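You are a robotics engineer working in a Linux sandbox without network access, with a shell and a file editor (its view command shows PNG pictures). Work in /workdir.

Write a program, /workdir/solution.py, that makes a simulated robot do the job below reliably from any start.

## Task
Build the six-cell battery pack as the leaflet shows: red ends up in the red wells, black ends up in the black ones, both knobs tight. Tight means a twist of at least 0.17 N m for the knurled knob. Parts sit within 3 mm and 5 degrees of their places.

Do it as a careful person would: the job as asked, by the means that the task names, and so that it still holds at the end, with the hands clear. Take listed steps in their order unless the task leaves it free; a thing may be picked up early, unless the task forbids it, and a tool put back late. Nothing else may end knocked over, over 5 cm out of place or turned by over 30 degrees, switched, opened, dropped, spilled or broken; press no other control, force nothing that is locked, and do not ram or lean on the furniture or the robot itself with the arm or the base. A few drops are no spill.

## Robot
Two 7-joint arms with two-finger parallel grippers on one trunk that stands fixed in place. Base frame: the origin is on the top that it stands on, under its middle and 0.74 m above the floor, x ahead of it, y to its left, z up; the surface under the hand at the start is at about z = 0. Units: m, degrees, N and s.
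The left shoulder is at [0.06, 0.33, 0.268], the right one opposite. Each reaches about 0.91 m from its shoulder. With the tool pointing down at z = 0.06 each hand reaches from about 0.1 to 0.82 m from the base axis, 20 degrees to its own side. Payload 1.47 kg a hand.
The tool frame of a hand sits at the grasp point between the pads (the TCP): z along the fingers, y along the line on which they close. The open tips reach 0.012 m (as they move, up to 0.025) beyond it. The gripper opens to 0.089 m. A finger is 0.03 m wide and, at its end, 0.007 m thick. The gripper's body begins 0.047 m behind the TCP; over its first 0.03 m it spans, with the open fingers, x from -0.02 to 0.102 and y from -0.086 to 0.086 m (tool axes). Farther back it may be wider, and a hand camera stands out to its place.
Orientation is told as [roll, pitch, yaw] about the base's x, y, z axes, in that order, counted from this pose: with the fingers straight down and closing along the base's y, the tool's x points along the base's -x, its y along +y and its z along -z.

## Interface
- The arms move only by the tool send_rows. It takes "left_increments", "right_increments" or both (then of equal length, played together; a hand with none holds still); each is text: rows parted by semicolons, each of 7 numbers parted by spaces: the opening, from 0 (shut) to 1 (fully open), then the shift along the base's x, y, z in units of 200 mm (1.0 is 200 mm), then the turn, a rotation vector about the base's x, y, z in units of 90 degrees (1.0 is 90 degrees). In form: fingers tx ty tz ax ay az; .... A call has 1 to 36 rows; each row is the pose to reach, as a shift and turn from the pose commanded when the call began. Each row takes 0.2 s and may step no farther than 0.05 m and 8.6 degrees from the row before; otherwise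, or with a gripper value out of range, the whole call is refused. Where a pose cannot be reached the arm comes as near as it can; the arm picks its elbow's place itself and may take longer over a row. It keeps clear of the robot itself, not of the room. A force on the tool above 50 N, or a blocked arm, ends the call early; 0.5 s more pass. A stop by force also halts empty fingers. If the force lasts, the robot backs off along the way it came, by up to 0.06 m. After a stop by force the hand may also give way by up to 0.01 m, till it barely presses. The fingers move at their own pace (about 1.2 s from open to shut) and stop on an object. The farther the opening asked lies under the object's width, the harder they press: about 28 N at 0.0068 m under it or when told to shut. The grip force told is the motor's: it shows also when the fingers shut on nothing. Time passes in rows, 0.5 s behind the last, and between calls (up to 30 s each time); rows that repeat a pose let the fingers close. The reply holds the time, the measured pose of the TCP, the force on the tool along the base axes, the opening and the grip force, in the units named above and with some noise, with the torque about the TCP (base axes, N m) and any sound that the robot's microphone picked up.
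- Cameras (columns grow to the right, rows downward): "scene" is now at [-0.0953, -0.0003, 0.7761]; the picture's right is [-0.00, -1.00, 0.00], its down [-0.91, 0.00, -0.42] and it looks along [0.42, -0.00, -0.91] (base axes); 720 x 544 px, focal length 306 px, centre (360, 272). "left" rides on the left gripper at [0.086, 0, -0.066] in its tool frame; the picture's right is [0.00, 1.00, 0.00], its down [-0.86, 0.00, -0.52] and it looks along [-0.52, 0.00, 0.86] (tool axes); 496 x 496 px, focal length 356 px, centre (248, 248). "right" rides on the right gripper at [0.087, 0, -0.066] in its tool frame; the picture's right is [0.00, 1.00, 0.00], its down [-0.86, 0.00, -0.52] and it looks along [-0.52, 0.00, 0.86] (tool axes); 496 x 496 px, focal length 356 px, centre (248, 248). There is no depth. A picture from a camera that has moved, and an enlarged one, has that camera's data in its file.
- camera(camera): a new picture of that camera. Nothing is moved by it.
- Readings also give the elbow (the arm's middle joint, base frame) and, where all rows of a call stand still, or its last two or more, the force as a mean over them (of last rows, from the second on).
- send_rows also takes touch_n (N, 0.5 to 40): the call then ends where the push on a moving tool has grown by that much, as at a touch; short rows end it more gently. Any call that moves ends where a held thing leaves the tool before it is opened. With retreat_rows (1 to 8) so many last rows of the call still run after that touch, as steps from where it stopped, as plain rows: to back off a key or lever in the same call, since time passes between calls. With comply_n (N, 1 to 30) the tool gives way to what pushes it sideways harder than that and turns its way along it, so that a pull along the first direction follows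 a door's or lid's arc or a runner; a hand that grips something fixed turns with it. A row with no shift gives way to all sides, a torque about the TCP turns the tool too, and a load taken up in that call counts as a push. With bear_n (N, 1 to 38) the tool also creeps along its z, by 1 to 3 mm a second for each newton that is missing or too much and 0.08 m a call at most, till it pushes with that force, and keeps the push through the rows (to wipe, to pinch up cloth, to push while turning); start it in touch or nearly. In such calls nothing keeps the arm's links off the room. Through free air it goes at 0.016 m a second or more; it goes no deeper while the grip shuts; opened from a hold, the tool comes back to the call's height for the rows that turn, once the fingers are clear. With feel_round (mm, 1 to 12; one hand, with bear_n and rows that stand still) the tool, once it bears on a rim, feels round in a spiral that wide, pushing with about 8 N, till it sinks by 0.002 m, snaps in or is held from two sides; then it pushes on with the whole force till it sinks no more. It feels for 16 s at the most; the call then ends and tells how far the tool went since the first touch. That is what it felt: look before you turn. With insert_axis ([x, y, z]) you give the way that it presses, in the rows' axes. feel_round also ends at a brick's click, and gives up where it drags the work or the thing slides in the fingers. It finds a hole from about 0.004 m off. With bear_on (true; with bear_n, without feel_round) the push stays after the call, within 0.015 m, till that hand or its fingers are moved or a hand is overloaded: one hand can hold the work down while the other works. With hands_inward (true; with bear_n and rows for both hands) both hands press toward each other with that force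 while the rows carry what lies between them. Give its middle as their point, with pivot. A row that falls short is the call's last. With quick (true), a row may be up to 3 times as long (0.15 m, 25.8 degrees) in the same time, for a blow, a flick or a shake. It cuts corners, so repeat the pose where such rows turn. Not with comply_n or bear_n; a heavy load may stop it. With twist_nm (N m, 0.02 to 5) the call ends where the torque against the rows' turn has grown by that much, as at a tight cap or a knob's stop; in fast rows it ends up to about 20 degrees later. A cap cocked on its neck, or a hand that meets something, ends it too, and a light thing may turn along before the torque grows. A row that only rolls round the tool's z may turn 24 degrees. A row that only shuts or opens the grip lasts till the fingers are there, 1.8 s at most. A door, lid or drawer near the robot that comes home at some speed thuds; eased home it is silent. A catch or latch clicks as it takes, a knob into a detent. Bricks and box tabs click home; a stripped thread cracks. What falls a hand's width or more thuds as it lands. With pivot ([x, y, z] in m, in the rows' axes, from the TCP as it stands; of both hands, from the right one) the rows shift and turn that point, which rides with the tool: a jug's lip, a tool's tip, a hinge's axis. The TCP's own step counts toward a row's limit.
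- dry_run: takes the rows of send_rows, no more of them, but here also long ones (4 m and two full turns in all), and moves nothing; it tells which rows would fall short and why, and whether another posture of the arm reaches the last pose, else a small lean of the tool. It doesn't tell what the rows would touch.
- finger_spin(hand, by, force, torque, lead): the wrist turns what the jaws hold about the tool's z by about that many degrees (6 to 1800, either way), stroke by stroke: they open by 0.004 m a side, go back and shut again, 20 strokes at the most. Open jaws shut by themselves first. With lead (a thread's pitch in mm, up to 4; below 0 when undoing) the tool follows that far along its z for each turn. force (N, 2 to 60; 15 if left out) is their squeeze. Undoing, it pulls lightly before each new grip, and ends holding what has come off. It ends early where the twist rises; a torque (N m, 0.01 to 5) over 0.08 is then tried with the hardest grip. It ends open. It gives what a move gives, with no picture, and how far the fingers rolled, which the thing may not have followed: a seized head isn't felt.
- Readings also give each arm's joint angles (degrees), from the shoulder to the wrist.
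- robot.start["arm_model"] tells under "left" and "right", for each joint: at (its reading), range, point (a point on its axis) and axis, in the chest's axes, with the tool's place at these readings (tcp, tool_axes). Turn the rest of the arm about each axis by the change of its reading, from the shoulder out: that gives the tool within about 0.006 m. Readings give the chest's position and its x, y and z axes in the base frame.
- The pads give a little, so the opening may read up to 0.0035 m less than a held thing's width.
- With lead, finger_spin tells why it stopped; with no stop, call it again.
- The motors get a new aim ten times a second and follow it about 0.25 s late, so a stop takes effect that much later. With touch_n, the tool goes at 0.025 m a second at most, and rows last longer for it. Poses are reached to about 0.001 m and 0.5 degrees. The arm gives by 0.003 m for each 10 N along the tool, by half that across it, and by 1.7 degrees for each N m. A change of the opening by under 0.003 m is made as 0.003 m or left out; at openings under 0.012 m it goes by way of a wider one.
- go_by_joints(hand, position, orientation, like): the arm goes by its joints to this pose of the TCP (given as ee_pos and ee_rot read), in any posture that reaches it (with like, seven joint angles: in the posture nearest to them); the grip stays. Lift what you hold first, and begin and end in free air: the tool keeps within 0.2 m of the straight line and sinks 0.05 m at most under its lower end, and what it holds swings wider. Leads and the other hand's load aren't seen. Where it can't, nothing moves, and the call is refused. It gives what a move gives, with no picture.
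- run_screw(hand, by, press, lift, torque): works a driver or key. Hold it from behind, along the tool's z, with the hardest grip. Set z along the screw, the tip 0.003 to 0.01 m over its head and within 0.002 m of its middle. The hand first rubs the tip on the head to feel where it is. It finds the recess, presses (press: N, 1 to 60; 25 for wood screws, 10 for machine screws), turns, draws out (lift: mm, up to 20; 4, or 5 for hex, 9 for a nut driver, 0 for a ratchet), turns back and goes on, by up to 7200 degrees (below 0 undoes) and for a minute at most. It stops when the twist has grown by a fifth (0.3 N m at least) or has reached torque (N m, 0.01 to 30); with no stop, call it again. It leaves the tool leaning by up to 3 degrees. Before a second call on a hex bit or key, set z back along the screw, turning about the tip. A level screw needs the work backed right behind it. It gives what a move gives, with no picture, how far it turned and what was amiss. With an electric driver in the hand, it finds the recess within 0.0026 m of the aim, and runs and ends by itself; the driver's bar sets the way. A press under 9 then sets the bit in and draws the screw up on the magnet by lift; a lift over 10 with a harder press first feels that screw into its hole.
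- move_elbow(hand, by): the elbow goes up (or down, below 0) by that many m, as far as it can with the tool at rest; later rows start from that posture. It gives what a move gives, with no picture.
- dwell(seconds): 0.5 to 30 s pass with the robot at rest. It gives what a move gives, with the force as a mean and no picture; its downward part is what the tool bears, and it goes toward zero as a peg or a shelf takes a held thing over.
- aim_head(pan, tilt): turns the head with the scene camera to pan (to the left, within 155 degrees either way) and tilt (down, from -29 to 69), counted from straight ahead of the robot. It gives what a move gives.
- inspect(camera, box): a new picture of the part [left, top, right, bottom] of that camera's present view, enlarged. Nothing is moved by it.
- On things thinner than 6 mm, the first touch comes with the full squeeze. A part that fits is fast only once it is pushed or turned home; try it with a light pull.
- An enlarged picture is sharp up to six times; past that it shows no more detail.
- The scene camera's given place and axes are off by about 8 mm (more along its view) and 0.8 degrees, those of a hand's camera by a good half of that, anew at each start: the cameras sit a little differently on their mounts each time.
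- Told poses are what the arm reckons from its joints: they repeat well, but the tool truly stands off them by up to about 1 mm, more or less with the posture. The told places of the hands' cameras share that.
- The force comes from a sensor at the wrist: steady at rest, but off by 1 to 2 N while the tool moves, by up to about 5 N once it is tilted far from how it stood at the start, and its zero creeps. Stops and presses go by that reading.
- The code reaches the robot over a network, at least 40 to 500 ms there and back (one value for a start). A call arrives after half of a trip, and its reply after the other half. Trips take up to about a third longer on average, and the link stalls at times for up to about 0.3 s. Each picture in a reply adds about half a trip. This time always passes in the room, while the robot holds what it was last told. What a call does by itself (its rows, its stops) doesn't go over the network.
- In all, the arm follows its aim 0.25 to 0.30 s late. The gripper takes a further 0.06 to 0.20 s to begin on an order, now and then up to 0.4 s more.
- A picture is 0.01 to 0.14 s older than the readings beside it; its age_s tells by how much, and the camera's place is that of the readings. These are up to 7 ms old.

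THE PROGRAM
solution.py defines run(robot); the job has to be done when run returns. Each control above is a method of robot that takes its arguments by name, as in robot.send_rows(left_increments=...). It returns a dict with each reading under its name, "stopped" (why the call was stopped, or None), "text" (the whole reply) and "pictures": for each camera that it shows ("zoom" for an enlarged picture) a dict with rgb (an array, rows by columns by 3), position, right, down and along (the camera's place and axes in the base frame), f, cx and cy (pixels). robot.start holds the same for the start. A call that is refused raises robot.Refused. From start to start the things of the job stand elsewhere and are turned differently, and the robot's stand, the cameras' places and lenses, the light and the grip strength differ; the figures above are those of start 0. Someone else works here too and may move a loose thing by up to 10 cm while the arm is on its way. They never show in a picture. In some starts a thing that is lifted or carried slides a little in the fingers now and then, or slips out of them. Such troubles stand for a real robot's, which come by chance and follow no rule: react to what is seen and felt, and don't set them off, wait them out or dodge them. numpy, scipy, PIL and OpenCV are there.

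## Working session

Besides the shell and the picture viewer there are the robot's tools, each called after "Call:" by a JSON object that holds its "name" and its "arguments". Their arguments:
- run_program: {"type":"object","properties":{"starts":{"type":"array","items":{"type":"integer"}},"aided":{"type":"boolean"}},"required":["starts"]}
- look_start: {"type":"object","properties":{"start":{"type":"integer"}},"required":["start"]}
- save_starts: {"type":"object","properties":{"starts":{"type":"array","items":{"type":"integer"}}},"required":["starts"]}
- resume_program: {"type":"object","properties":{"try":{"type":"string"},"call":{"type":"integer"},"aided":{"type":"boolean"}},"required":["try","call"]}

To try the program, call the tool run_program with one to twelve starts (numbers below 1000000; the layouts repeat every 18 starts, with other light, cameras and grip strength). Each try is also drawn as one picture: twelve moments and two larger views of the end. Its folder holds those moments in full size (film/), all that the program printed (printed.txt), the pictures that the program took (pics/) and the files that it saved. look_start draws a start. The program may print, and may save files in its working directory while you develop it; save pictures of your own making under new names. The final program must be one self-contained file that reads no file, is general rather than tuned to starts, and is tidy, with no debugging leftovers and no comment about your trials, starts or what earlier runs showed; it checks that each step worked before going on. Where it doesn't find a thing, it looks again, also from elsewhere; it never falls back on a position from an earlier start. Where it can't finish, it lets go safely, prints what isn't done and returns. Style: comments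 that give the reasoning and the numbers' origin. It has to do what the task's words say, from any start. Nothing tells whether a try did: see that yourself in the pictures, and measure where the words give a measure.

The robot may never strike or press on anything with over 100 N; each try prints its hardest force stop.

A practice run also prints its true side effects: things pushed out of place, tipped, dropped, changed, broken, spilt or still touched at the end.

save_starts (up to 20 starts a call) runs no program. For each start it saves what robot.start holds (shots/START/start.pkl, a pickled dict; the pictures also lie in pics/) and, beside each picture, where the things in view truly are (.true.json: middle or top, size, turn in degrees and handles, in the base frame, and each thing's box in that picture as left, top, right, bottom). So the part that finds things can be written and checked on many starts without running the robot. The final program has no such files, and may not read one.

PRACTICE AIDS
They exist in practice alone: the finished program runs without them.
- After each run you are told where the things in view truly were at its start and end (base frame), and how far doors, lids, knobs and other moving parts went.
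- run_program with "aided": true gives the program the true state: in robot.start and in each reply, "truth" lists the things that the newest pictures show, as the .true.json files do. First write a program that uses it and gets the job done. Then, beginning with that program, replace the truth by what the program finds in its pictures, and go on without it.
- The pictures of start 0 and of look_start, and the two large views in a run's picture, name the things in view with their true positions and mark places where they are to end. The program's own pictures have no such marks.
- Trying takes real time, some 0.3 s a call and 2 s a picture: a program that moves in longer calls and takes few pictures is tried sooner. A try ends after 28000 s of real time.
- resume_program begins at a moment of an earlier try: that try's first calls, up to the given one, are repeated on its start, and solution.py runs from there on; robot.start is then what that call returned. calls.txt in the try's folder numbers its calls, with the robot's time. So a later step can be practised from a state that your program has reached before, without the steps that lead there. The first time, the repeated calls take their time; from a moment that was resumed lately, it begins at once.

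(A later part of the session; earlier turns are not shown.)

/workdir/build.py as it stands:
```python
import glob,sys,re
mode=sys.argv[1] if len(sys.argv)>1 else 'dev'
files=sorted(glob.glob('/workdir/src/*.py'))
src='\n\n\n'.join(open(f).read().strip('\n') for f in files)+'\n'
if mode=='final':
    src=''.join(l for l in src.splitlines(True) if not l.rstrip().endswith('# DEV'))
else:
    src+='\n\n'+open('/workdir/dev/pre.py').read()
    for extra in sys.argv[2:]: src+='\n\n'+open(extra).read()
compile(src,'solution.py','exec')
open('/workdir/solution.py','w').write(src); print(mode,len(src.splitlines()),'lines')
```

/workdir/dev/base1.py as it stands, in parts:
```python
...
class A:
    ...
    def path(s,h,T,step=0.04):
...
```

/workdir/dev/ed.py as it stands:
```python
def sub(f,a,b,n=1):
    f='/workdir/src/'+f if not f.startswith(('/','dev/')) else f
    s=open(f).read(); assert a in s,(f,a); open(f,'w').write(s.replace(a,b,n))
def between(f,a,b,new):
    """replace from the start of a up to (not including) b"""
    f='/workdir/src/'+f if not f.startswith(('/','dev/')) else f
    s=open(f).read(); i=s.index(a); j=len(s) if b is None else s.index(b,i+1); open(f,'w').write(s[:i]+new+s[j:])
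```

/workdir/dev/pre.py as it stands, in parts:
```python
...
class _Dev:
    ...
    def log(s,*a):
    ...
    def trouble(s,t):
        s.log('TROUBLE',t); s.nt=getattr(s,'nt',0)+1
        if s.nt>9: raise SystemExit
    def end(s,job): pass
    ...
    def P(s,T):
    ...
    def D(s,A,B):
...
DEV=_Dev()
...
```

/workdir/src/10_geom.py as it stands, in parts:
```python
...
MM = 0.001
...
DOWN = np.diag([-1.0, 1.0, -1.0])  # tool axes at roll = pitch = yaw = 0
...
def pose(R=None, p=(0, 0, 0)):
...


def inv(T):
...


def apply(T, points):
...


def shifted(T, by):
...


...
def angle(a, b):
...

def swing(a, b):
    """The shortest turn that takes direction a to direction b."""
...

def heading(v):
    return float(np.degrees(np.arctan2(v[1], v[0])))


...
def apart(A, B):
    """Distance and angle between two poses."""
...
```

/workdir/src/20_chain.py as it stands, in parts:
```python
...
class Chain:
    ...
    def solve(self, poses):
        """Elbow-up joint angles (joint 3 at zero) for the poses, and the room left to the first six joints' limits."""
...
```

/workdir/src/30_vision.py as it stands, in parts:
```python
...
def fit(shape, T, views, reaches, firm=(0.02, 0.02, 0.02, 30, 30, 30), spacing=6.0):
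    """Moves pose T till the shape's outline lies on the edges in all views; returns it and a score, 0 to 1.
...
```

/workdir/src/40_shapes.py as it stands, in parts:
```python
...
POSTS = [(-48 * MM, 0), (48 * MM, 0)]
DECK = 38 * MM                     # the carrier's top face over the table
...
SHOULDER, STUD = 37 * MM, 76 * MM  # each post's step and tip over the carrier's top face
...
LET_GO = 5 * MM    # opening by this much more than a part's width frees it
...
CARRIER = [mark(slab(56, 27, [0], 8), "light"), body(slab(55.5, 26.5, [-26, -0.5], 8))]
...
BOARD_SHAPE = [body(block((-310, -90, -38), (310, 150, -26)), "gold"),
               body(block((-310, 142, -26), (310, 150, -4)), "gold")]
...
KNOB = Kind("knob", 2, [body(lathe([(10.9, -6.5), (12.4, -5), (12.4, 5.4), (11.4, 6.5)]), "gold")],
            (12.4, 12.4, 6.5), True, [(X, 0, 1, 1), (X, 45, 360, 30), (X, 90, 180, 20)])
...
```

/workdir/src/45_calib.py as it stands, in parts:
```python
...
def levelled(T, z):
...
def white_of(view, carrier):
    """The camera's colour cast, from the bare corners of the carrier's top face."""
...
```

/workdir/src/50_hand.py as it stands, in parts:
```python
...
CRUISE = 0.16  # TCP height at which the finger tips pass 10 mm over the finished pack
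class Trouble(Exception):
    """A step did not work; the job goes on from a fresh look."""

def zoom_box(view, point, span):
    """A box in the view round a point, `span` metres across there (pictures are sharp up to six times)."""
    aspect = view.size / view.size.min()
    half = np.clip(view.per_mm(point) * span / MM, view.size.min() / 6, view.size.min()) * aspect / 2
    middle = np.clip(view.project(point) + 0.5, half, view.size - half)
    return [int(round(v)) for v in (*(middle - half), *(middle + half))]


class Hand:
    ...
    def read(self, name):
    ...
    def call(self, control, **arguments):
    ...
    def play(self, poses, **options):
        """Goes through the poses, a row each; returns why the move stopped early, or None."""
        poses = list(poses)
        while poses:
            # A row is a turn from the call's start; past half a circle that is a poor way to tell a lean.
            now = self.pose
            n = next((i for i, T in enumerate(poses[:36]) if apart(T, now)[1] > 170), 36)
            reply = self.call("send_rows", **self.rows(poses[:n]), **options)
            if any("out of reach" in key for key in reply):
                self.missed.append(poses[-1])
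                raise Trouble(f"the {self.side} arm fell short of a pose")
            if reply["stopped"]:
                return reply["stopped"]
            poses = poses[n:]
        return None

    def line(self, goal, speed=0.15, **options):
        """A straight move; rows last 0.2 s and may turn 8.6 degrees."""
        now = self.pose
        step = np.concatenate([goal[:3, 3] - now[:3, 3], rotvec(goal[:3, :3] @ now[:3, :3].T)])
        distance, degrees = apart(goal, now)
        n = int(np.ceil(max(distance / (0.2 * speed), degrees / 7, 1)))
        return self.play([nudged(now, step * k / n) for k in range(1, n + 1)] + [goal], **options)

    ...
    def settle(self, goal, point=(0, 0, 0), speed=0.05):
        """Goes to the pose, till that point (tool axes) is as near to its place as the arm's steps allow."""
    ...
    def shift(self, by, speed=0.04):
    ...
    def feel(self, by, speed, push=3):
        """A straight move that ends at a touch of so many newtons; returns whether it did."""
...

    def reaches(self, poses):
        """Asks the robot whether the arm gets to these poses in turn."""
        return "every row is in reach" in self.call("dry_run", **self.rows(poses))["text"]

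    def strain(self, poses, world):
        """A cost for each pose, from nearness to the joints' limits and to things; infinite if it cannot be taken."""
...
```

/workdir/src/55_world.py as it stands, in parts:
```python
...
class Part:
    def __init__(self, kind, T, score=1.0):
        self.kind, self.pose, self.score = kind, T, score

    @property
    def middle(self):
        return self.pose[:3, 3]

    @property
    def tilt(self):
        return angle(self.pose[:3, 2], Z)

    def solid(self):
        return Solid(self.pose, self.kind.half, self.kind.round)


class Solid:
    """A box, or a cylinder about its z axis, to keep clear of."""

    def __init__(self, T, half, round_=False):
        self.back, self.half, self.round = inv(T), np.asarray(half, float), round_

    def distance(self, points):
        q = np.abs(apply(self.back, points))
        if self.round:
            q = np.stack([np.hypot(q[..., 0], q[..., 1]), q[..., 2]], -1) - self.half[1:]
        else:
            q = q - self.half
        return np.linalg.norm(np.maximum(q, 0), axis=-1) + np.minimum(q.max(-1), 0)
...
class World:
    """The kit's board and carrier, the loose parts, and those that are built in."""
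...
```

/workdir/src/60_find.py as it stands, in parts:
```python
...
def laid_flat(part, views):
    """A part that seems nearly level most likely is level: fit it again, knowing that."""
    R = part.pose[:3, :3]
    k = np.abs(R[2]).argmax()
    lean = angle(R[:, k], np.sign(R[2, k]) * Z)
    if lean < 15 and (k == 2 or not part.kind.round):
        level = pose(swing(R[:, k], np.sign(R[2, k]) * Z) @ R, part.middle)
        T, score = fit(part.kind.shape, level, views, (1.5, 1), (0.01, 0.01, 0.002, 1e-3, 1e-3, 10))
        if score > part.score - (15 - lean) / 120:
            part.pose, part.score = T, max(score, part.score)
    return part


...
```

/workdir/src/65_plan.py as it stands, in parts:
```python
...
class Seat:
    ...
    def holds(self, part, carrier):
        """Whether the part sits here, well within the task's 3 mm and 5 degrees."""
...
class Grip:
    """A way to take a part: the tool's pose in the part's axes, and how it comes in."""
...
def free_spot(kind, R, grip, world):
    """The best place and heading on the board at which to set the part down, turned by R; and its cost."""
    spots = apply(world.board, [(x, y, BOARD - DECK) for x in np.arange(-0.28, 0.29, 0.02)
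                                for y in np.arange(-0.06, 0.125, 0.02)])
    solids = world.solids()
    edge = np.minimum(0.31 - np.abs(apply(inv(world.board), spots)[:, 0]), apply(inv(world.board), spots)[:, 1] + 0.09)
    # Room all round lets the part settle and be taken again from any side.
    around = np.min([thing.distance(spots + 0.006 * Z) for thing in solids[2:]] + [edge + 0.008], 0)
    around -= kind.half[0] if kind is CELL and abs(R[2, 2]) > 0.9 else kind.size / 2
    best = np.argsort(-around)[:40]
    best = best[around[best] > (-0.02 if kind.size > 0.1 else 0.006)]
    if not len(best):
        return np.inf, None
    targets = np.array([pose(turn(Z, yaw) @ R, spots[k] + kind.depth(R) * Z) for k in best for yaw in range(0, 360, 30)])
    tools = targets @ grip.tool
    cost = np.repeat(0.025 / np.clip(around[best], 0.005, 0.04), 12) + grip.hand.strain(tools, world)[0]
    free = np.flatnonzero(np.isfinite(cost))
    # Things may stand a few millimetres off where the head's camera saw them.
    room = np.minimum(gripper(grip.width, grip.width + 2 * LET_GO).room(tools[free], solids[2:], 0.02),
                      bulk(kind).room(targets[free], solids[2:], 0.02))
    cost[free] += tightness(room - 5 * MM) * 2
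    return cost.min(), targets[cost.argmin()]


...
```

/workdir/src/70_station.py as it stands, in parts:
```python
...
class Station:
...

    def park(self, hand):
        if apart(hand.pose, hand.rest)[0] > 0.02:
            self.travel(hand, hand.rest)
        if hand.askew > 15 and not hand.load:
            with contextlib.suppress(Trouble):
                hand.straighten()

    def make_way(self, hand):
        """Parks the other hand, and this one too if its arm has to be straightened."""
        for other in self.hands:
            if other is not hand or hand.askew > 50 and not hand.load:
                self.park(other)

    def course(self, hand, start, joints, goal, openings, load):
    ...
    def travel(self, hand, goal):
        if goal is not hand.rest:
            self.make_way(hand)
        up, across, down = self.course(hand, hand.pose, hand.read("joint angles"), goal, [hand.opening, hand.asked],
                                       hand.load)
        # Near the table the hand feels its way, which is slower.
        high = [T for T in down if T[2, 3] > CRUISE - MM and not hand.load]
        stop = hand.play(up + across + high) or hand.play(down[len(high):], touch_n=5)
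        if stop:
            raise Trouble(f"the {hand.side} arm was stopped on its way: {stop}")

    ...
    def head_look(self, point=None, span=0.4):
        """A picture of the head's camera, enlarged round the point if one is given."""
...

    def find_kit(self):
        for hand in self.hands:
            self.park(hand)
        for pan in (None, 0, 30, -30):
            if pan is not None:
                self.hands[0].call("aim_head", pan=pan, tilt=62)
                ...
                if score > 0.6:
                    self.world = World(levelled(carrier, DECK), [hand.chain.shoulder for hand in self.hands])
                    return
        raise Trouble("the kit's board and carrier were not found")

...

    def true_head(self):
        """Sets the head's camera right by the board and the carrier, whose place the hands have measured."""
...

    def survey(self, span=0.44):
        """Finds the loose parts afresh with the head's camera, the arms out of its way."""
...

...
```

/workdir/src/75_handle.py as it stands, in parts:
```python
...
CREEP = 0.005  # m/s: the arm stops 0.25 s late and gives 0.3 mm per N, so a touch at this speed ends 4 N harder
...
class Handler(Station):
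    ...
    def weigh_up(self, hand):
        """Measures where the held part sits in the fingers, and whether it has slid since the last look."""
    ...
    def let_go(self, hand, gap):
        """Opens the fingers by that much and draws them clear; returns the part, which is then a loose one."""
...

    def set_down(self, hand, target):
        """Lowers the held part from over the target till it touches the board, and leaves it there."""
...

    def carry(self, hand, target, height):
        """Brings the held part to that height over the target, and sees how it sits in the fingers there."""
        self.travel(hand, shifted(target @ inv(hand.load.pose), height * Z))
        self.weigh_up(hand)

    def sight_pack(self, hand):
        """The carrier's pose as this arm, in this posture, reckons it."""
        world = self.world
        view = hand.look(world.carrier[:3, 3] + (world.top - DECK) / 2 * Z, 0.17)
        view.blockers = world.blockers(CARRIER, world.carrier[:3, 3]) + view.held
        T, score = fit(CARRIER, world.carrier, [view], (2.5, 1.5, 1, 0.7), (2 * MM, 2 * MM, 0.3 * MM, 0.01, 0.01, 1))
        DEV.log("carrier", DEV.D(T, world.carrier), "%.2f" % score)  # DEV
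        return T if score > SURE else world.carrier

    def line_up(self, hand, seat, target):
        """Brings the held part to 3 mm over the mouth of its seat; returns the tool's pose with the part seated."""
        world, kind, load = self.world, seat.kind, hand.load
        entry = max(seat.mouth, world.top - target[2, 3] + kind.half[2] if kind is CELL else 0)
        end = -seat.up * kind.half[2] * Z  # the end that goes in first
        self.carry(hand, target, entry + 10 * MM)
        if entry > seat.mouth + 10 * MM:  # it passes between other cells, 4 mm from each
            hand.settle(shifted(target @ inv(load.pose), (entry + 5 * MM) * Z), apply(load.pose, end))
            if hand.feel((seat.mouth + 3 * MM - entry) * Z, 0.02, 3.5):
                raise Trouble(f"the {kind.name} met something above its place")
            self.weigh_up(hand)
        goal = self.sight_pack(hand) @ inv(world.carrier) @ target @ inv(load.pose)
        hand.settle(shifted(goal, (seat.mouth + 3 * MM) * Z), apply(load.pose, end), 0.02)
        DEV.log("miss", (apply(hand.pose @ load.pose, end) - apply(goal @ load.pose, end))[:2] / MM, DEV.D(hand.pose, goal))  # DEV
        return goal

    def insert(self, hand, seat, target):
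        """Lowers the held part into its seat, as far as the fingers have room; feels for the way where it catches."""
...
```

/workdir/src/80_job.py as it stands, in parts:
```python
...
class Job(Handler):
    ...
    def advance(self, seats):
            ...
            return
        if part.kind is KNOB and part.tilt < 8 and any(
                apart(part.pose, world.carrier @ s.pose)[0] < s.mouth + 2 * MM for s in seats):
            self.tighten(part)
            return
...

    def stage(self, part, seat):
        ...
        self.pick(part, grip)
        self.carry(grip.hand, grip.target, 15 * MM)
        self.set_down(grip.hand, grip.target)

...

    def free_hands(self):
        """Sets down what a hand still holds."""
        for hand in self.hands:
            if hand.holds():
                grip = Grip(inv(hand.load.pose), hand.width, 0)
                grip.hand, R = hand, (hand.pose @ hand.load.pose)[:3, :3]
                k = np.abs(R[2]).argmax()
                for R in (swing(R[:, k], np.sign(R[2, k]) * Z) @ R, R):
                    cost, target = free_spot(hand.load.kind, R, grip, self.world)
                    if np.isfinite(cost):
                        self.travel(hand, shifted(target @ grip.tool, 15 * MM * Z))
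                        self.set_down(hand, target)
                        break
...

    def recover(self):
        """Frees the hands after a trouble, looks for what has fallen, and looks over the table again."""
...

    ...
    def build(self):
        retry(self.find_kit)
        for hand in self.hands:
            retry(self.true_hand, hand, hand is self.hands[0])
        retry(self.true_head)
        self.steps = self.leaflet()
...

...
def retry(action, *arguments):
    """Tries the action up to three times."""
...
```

```bash
cd /workdir; python3 - <<'EOF'
import sys; sys.path.insert(0,'dev')
from ed import *
f='50_hand.py'
sub(f,'''def zoom_box(''','''class OutOfReach(Trouble):
    """An arm did not get to a pose from the posture that it was in."""


def zoom_box(''')
sub(f,'raise Trouble(f"the {self.side} arm fell short of a pose")','raise OutOfReach(f"the {self.side} arm fell short of a pose")')
sub(f,'''    def line(self, goal, speed=0.15, **options):''','''    def cruise(self, poses, **options):
        """Like play, for long ways: a dozen rows at a time, before which the elbow is put back on top."""
        for first in range(0, len(poses), 12):
            self.raise_elbow()
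            stop = self.play(poses[first:first + 12], **options)
            if stop:
                return stop
        return None

    def line(self, goal, speed=0.15, **options):''')
between(f,'    @property\n    def askew(self):','    def reaches(self, poses):','''    @property
    def askew(self):
        """How far the upper arm or the forearm has rolled from the elbow-up posture that the plans count on."""
        return np.abs(self.chain.solve(self.pose)[0][0] - self.read("joint angles"))[[2, 4]].max()

    def raise_elbow(self):
        """The upper arm rolls bit by bit as the wrist winds; past 55 degrees the elbow would soon swing out."""
        limit, before = 55, np.inf
        while limit < abs(self.read("joint angles")[2]) < before - 4:
            limit, before = 30, abs(self.read("joint angles")[2])
            self.call("move_elbow", hand=self.side, by=0.3)

    def go_to_rest(self):
        """Has the arm find its own way to the rest pose, in the elbow-up posture; the hand has to be in free air."""
        self.call("go_by_joints", hand=self.side, position=self.rest[:3, 3].tolist(),
                  orientation=Rotation.from_matrix(self.rest[:3, :3] @ DOWN).as_euler("xyz", degrees=True).tolist(),
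                  like=self.chain.solve(self.rest)[0][0].tolist())

    def rise(self, height):
        if self.pose[2, 3] < height:
            self.raise_elbow()
            self.shift((height - self.pose[2, 3]) * Z, 0.1)

''')
f='70_station.py'
between(f,'    def park(self, hand):','    def make_way(self, hand):','''    def park(self, hand):
        try:
            if apart(hand.pose, hand.rest)[0] > 0.02:
                self.travel(hand, hand.rest)
        except OutOfReach:  # the arm has wound itself up
            with contextlib.suppress(OutOfReach):
                hand.rise(hand.rest[2, 3])
            hand.go_to_rest()
        if hand.askew > 15:
            with contextlib.suppress(Trouble):
                hand.go_to_rest()

''')
sub(f,'stop = hand.play(up + across + high) or hand.play(down[len(high):], touch_n=5)','stop = hand.cruise(up + across + high) or hand.cruise(down[len(high):], touch_n=5)')
sub(f,'''                    self.world = World(levelled(carrier, DECK), [hand.chain.shoulder for hand in self.hands])
                    return''','''                    self.world = World(levelled(carrier, DECK), [hand.chain.shoulder for hand in self.hands])
                    return carrier''')
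sub(f,'''    def find_kit(self):
''','''    def find_kit(self):
        """Finds the kit with the head's camera; returns the carrier's pose as that camera tells it."""
''')
between(f,'    def true_head(self):','    def survey(self','''    def true_head(self, carrier):
        """Sets the head's camera right: it showed the carrier at that pose, and the hands have measured the true one."""
        board = self.world.board
        views = [self.head_look(apply(carrier, (x, 0.03, 0))) for x in (-0.17, 0.17)]
        # The board's long edges tell the camera's aim better than the small carrier does.
        seen, score = fit(BOARD_SHAPE + CARRIER, carrier, views, (8, 5, 3, 2, 1.5), (0.02, 0.02, 0.02, 1, 1, 2), 5)
        DEV.log("head", DEV.P(seen), score)  # DEV
        if score < 0.7:
            seen = carrier
        self.head_white = white_of(views[0], seen)
        self.head.pose = board @ inv(seen) @ self.head.pose
        self.head_mount = inv(self.head.told) @ self.head.pose

''')
f='80_job.py'
sub(f,'        retry(self.find_kit)\n','        carrier = retry(self.find_kit)\n')
sub(f,'retry(self.true_head)','retry(self.true_head, carrier)')
between(f,'    def free_hands(self):','    def recover(self):','''    def free_hands(self):
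        """Sets down what a hand still holds."""
        for hand in self.hands:
            if hand.holds():
                try:
                    self.put_aside(hand)
                except OutOfReach:
                    self.park(hand)
                    self.put_aside(hand)
            hand.load = None

''')
sub(f,'''        self.carry(grip.hand, grip.target, 15 * MM)
        self.set_down(grip.hand, grip.target)''','''        self.set_down(grip.hand, grip.target)''')
f='75_handle.py'
between(f,'    def set_down(self, hand, target):','    def sight_pack(self, hand):','''    def carry(self, hand, target, height):
        """Brings the held part to that height over the target, and sees how it sits in the fingers there."""
        self.travel(hand, shifted(target @ inv(hand.load.pose), height * Z))
        self.weigh_up(hand)

    def set_down(self, hand, target):
        """Lowers the held part at the target till it touches the board, and leaves it there."""
        self.carry(hand, target, 15 * MM)
        hand.settle(shifted(target @ inv(hand.load.pose), 15 * MM * Z))
        hand.feel(-20 * MM * Z, CREEP, 2.5)
        DEV.log("set down at", DEV.D(hand.pose @ hand.load.pose, target))  # DEV
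        self.let_go(hand, 2 * LET_GO)

    def put_aside(self, hand):
        """Gets rid of the held part after a trouble, when it may hang from the fingers otherwise than is thought."""
        held = Part(hand.load.kind, hand.pose @ hand.load.pose)
        if not self.world.on_stud(held):  # there its thread may have taken, and it would lift the pack
            grip, R = Grip(inv(hand.load.pose), hand.width, 0), held.pose[:3, :3]
            grip.hand = hand
            spots = (free_spot(held.kind, turned, grip, self.world) for turned in (squared(R), R))
            goal = next((target @ grip.tool for cost, target in spots if np.isfinite(cost)), None)
            if goal is None:
                raise Trouble(f"there is no room to set the {held.kind.name} down")
            high = CRUISE + 0.06  # room for a plate that hangs by its end
            hand.rise(high)
            self.travel(hand, pose(goal[:3, :3], (*goal[:2, 3], high)))
            hand.feel((goal[2, 3] - 5 * MM - high) * Z, CREEP, 2.5)
        self.let_go(hand, 2 * LET_GO)

''')
f='10_geom.py'
sub(f,'''def heading(v):''','''def squared(R):
    """These axes, swung by as little as makes one of them plumb."""
    k = np.abs(R[2]).argmax()
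    return swing(R[:, k], np.sign(R[2, k]) * Z) @ R


def heading(v):''')
f='60_find.py'
sub(f,'''    R = part.pose[:3, :3]
    k = np.abs(R[2]).argmax()
    lean = angle(R[:, k], np.sign(R[2, k]) * Z)
    if lean < 15 and (k == 2 or not part.kind.round):
        level = pose(swing(R[:, k], np.sign(R[2, k]) * Z) @ R, part.middle)
''','''    level = pose(squared(part.pose[:3, :3]), part.middle)
    lean = apart(level, part.pose)[1]
    if lean < 15 and (abs(level[2, 2]) > 0.9 or not part.kind.round):
''')
f='55_world.py'
sub(f,'''    @property
    def top(self):''','''    def on_stud(self, part):
        """Whether the part is a knob that sits upright on one of the studs, or up to 2 mm over its tip."""
        x, y, z = apply(inv(self.carrier), part.middle)
        return (part.kind is KNOB and part.tilt < 8 and np.linalg.norm(np.subtract(POSTS, (x, y)), axis=1).min() < 3 * MM
                and STUD - 2 * MM < z < STUD + KNOB.half[2] + 2 * MM)

    @property
    def top(self):''')
f='80_job.py'
sub(f,'''        if part.kind is KNOB and part.tilt < 8 and any(
                apart(part.pose, world.carrier @ s.pose)[0] < s.mouth + 2 * MM for s in seats):
''','''        if world.on_stud(part):
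''')
f='65_plan.py'
sub(f,'''    cost = np.repeat(0.025 / np.clip(around[best], 0.005, 0.04), 12) + grip.hand.strain(tools, world)[0]
''','''    strain, q = grip.hand.strain(tools, world)
    # With its elbow folded by 160 degrees the arm begins to meet its own shoulder.
    cost = np.repeat(0.025 / np.clip(around[best], 0.005, 0.04), 12) + strain + np.maximum(0, q[:, 3] - 150) / 4
''')
EOF
grep -n "straighten\|askew" src/*.py; grep -h " stud " runs/021_*/log.txt | cut -c1-110 | head -8;  grep -h "DONE knob" runs/021_*/log.txt | head -8
```

```text
src/50_hand.py:154:    def askew(self):
src/70_station.py:23:        if hand.askew > 15:
src/70_station.py:28:        """Parks the other hand, and this one too if its arm has to be straightened."""
src/70_station.py:30:            if other is not hand or hand.askew > 50 and not hand.load:
1119.6 stud (0, 0, 0) d[0.3 0.4 5.5] r[-0.2  0.1  0.2] [-1.4  0.9  3. ]
1440.8 stud (0, 0, 0) d[-0.8  0.2  5.7] r[ 0.   0.  -0.7] [-0.5 -0.7  3.1]
 967.5 stud (0, 0, 0) d[-0.   0.4  5.1] r[ 0.1 -0.   0.2] [-0.3  0.8  0.4]
1232.2 stud (0, 0, 0) d[-0.2  0.4  4.3] r[-0.   0.1 -0.1] [-1.6 -3.2  3.9]
1206.4 stud (0, 0, 0) d[0.1 0.5 4.9] r[-0.  -0.  -0.2] [-0.2 -0.8  3.3]
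1439.2 stud (0, 0, 0) d[-0.   0.1  4.6] r[ 0.2 -0.1 -0.7] [-1.  -1.2  2.9]
1108.7 stud (0, 0, 0) d[0.1 0.1 5.1] r[0.1 0.2 0.1] [-0.9  0.8  3.3]
1448.1 stud (0, 0, 0) d[0.  0.1 4.8] r[-0.2 -0.2 -0.2] [ 0.5 -0.2  0.5]
1282.8 DONE knob 1 (-48.0 0.1 77.6|y-45.0 t0.5)
1596.6 DONE knob 2 (48.2 -0.7 77.7|y-90.2 t0.8)
1142.6 DONE knob 1 (-47.7 -0.2 77.3|y-120.1 t0.6)
1388.0 DONE knob 2 (48.3 -0.4 78.3|y14.9 t0.7)
1387.5 DONE knob 1 (-48.3 0.6 77.7|y-59.7 t0.1)
1605.8 DONE knob 2 (48.4 -0.4 77.3|y-104.8 t0.8)
1282.1 DONE knob 1 (-48.0 -0.3 77.3|y-45.0 t0.1)
1593.2 DONE knob 2 (48.3 -0.3 77.5|y-119.9 t1.5)
```

```bash
cd /workdir; python3 - <<'EOF'
import sys; sys.path.insert(0,'dev')
from ed import *
f='55_world.py'
sub(f,'or up to 2 mm over its tip."""','or just touches its tip."""')
sub(f,'STUD + KNOB.half[2] + 2 * MM)','STUD + KNOB.half[2] + MM)')
sub('/workdir/dev/pre.py','if s.nt>9: raise SystemExit','if s.nt>getattr(s,"most",14): raise SystemExit')
EOF
python3 build.py dev; python3 -m pyflakes solution.py 2>/dev/null | head
```

```text
dev 2343 lines
```

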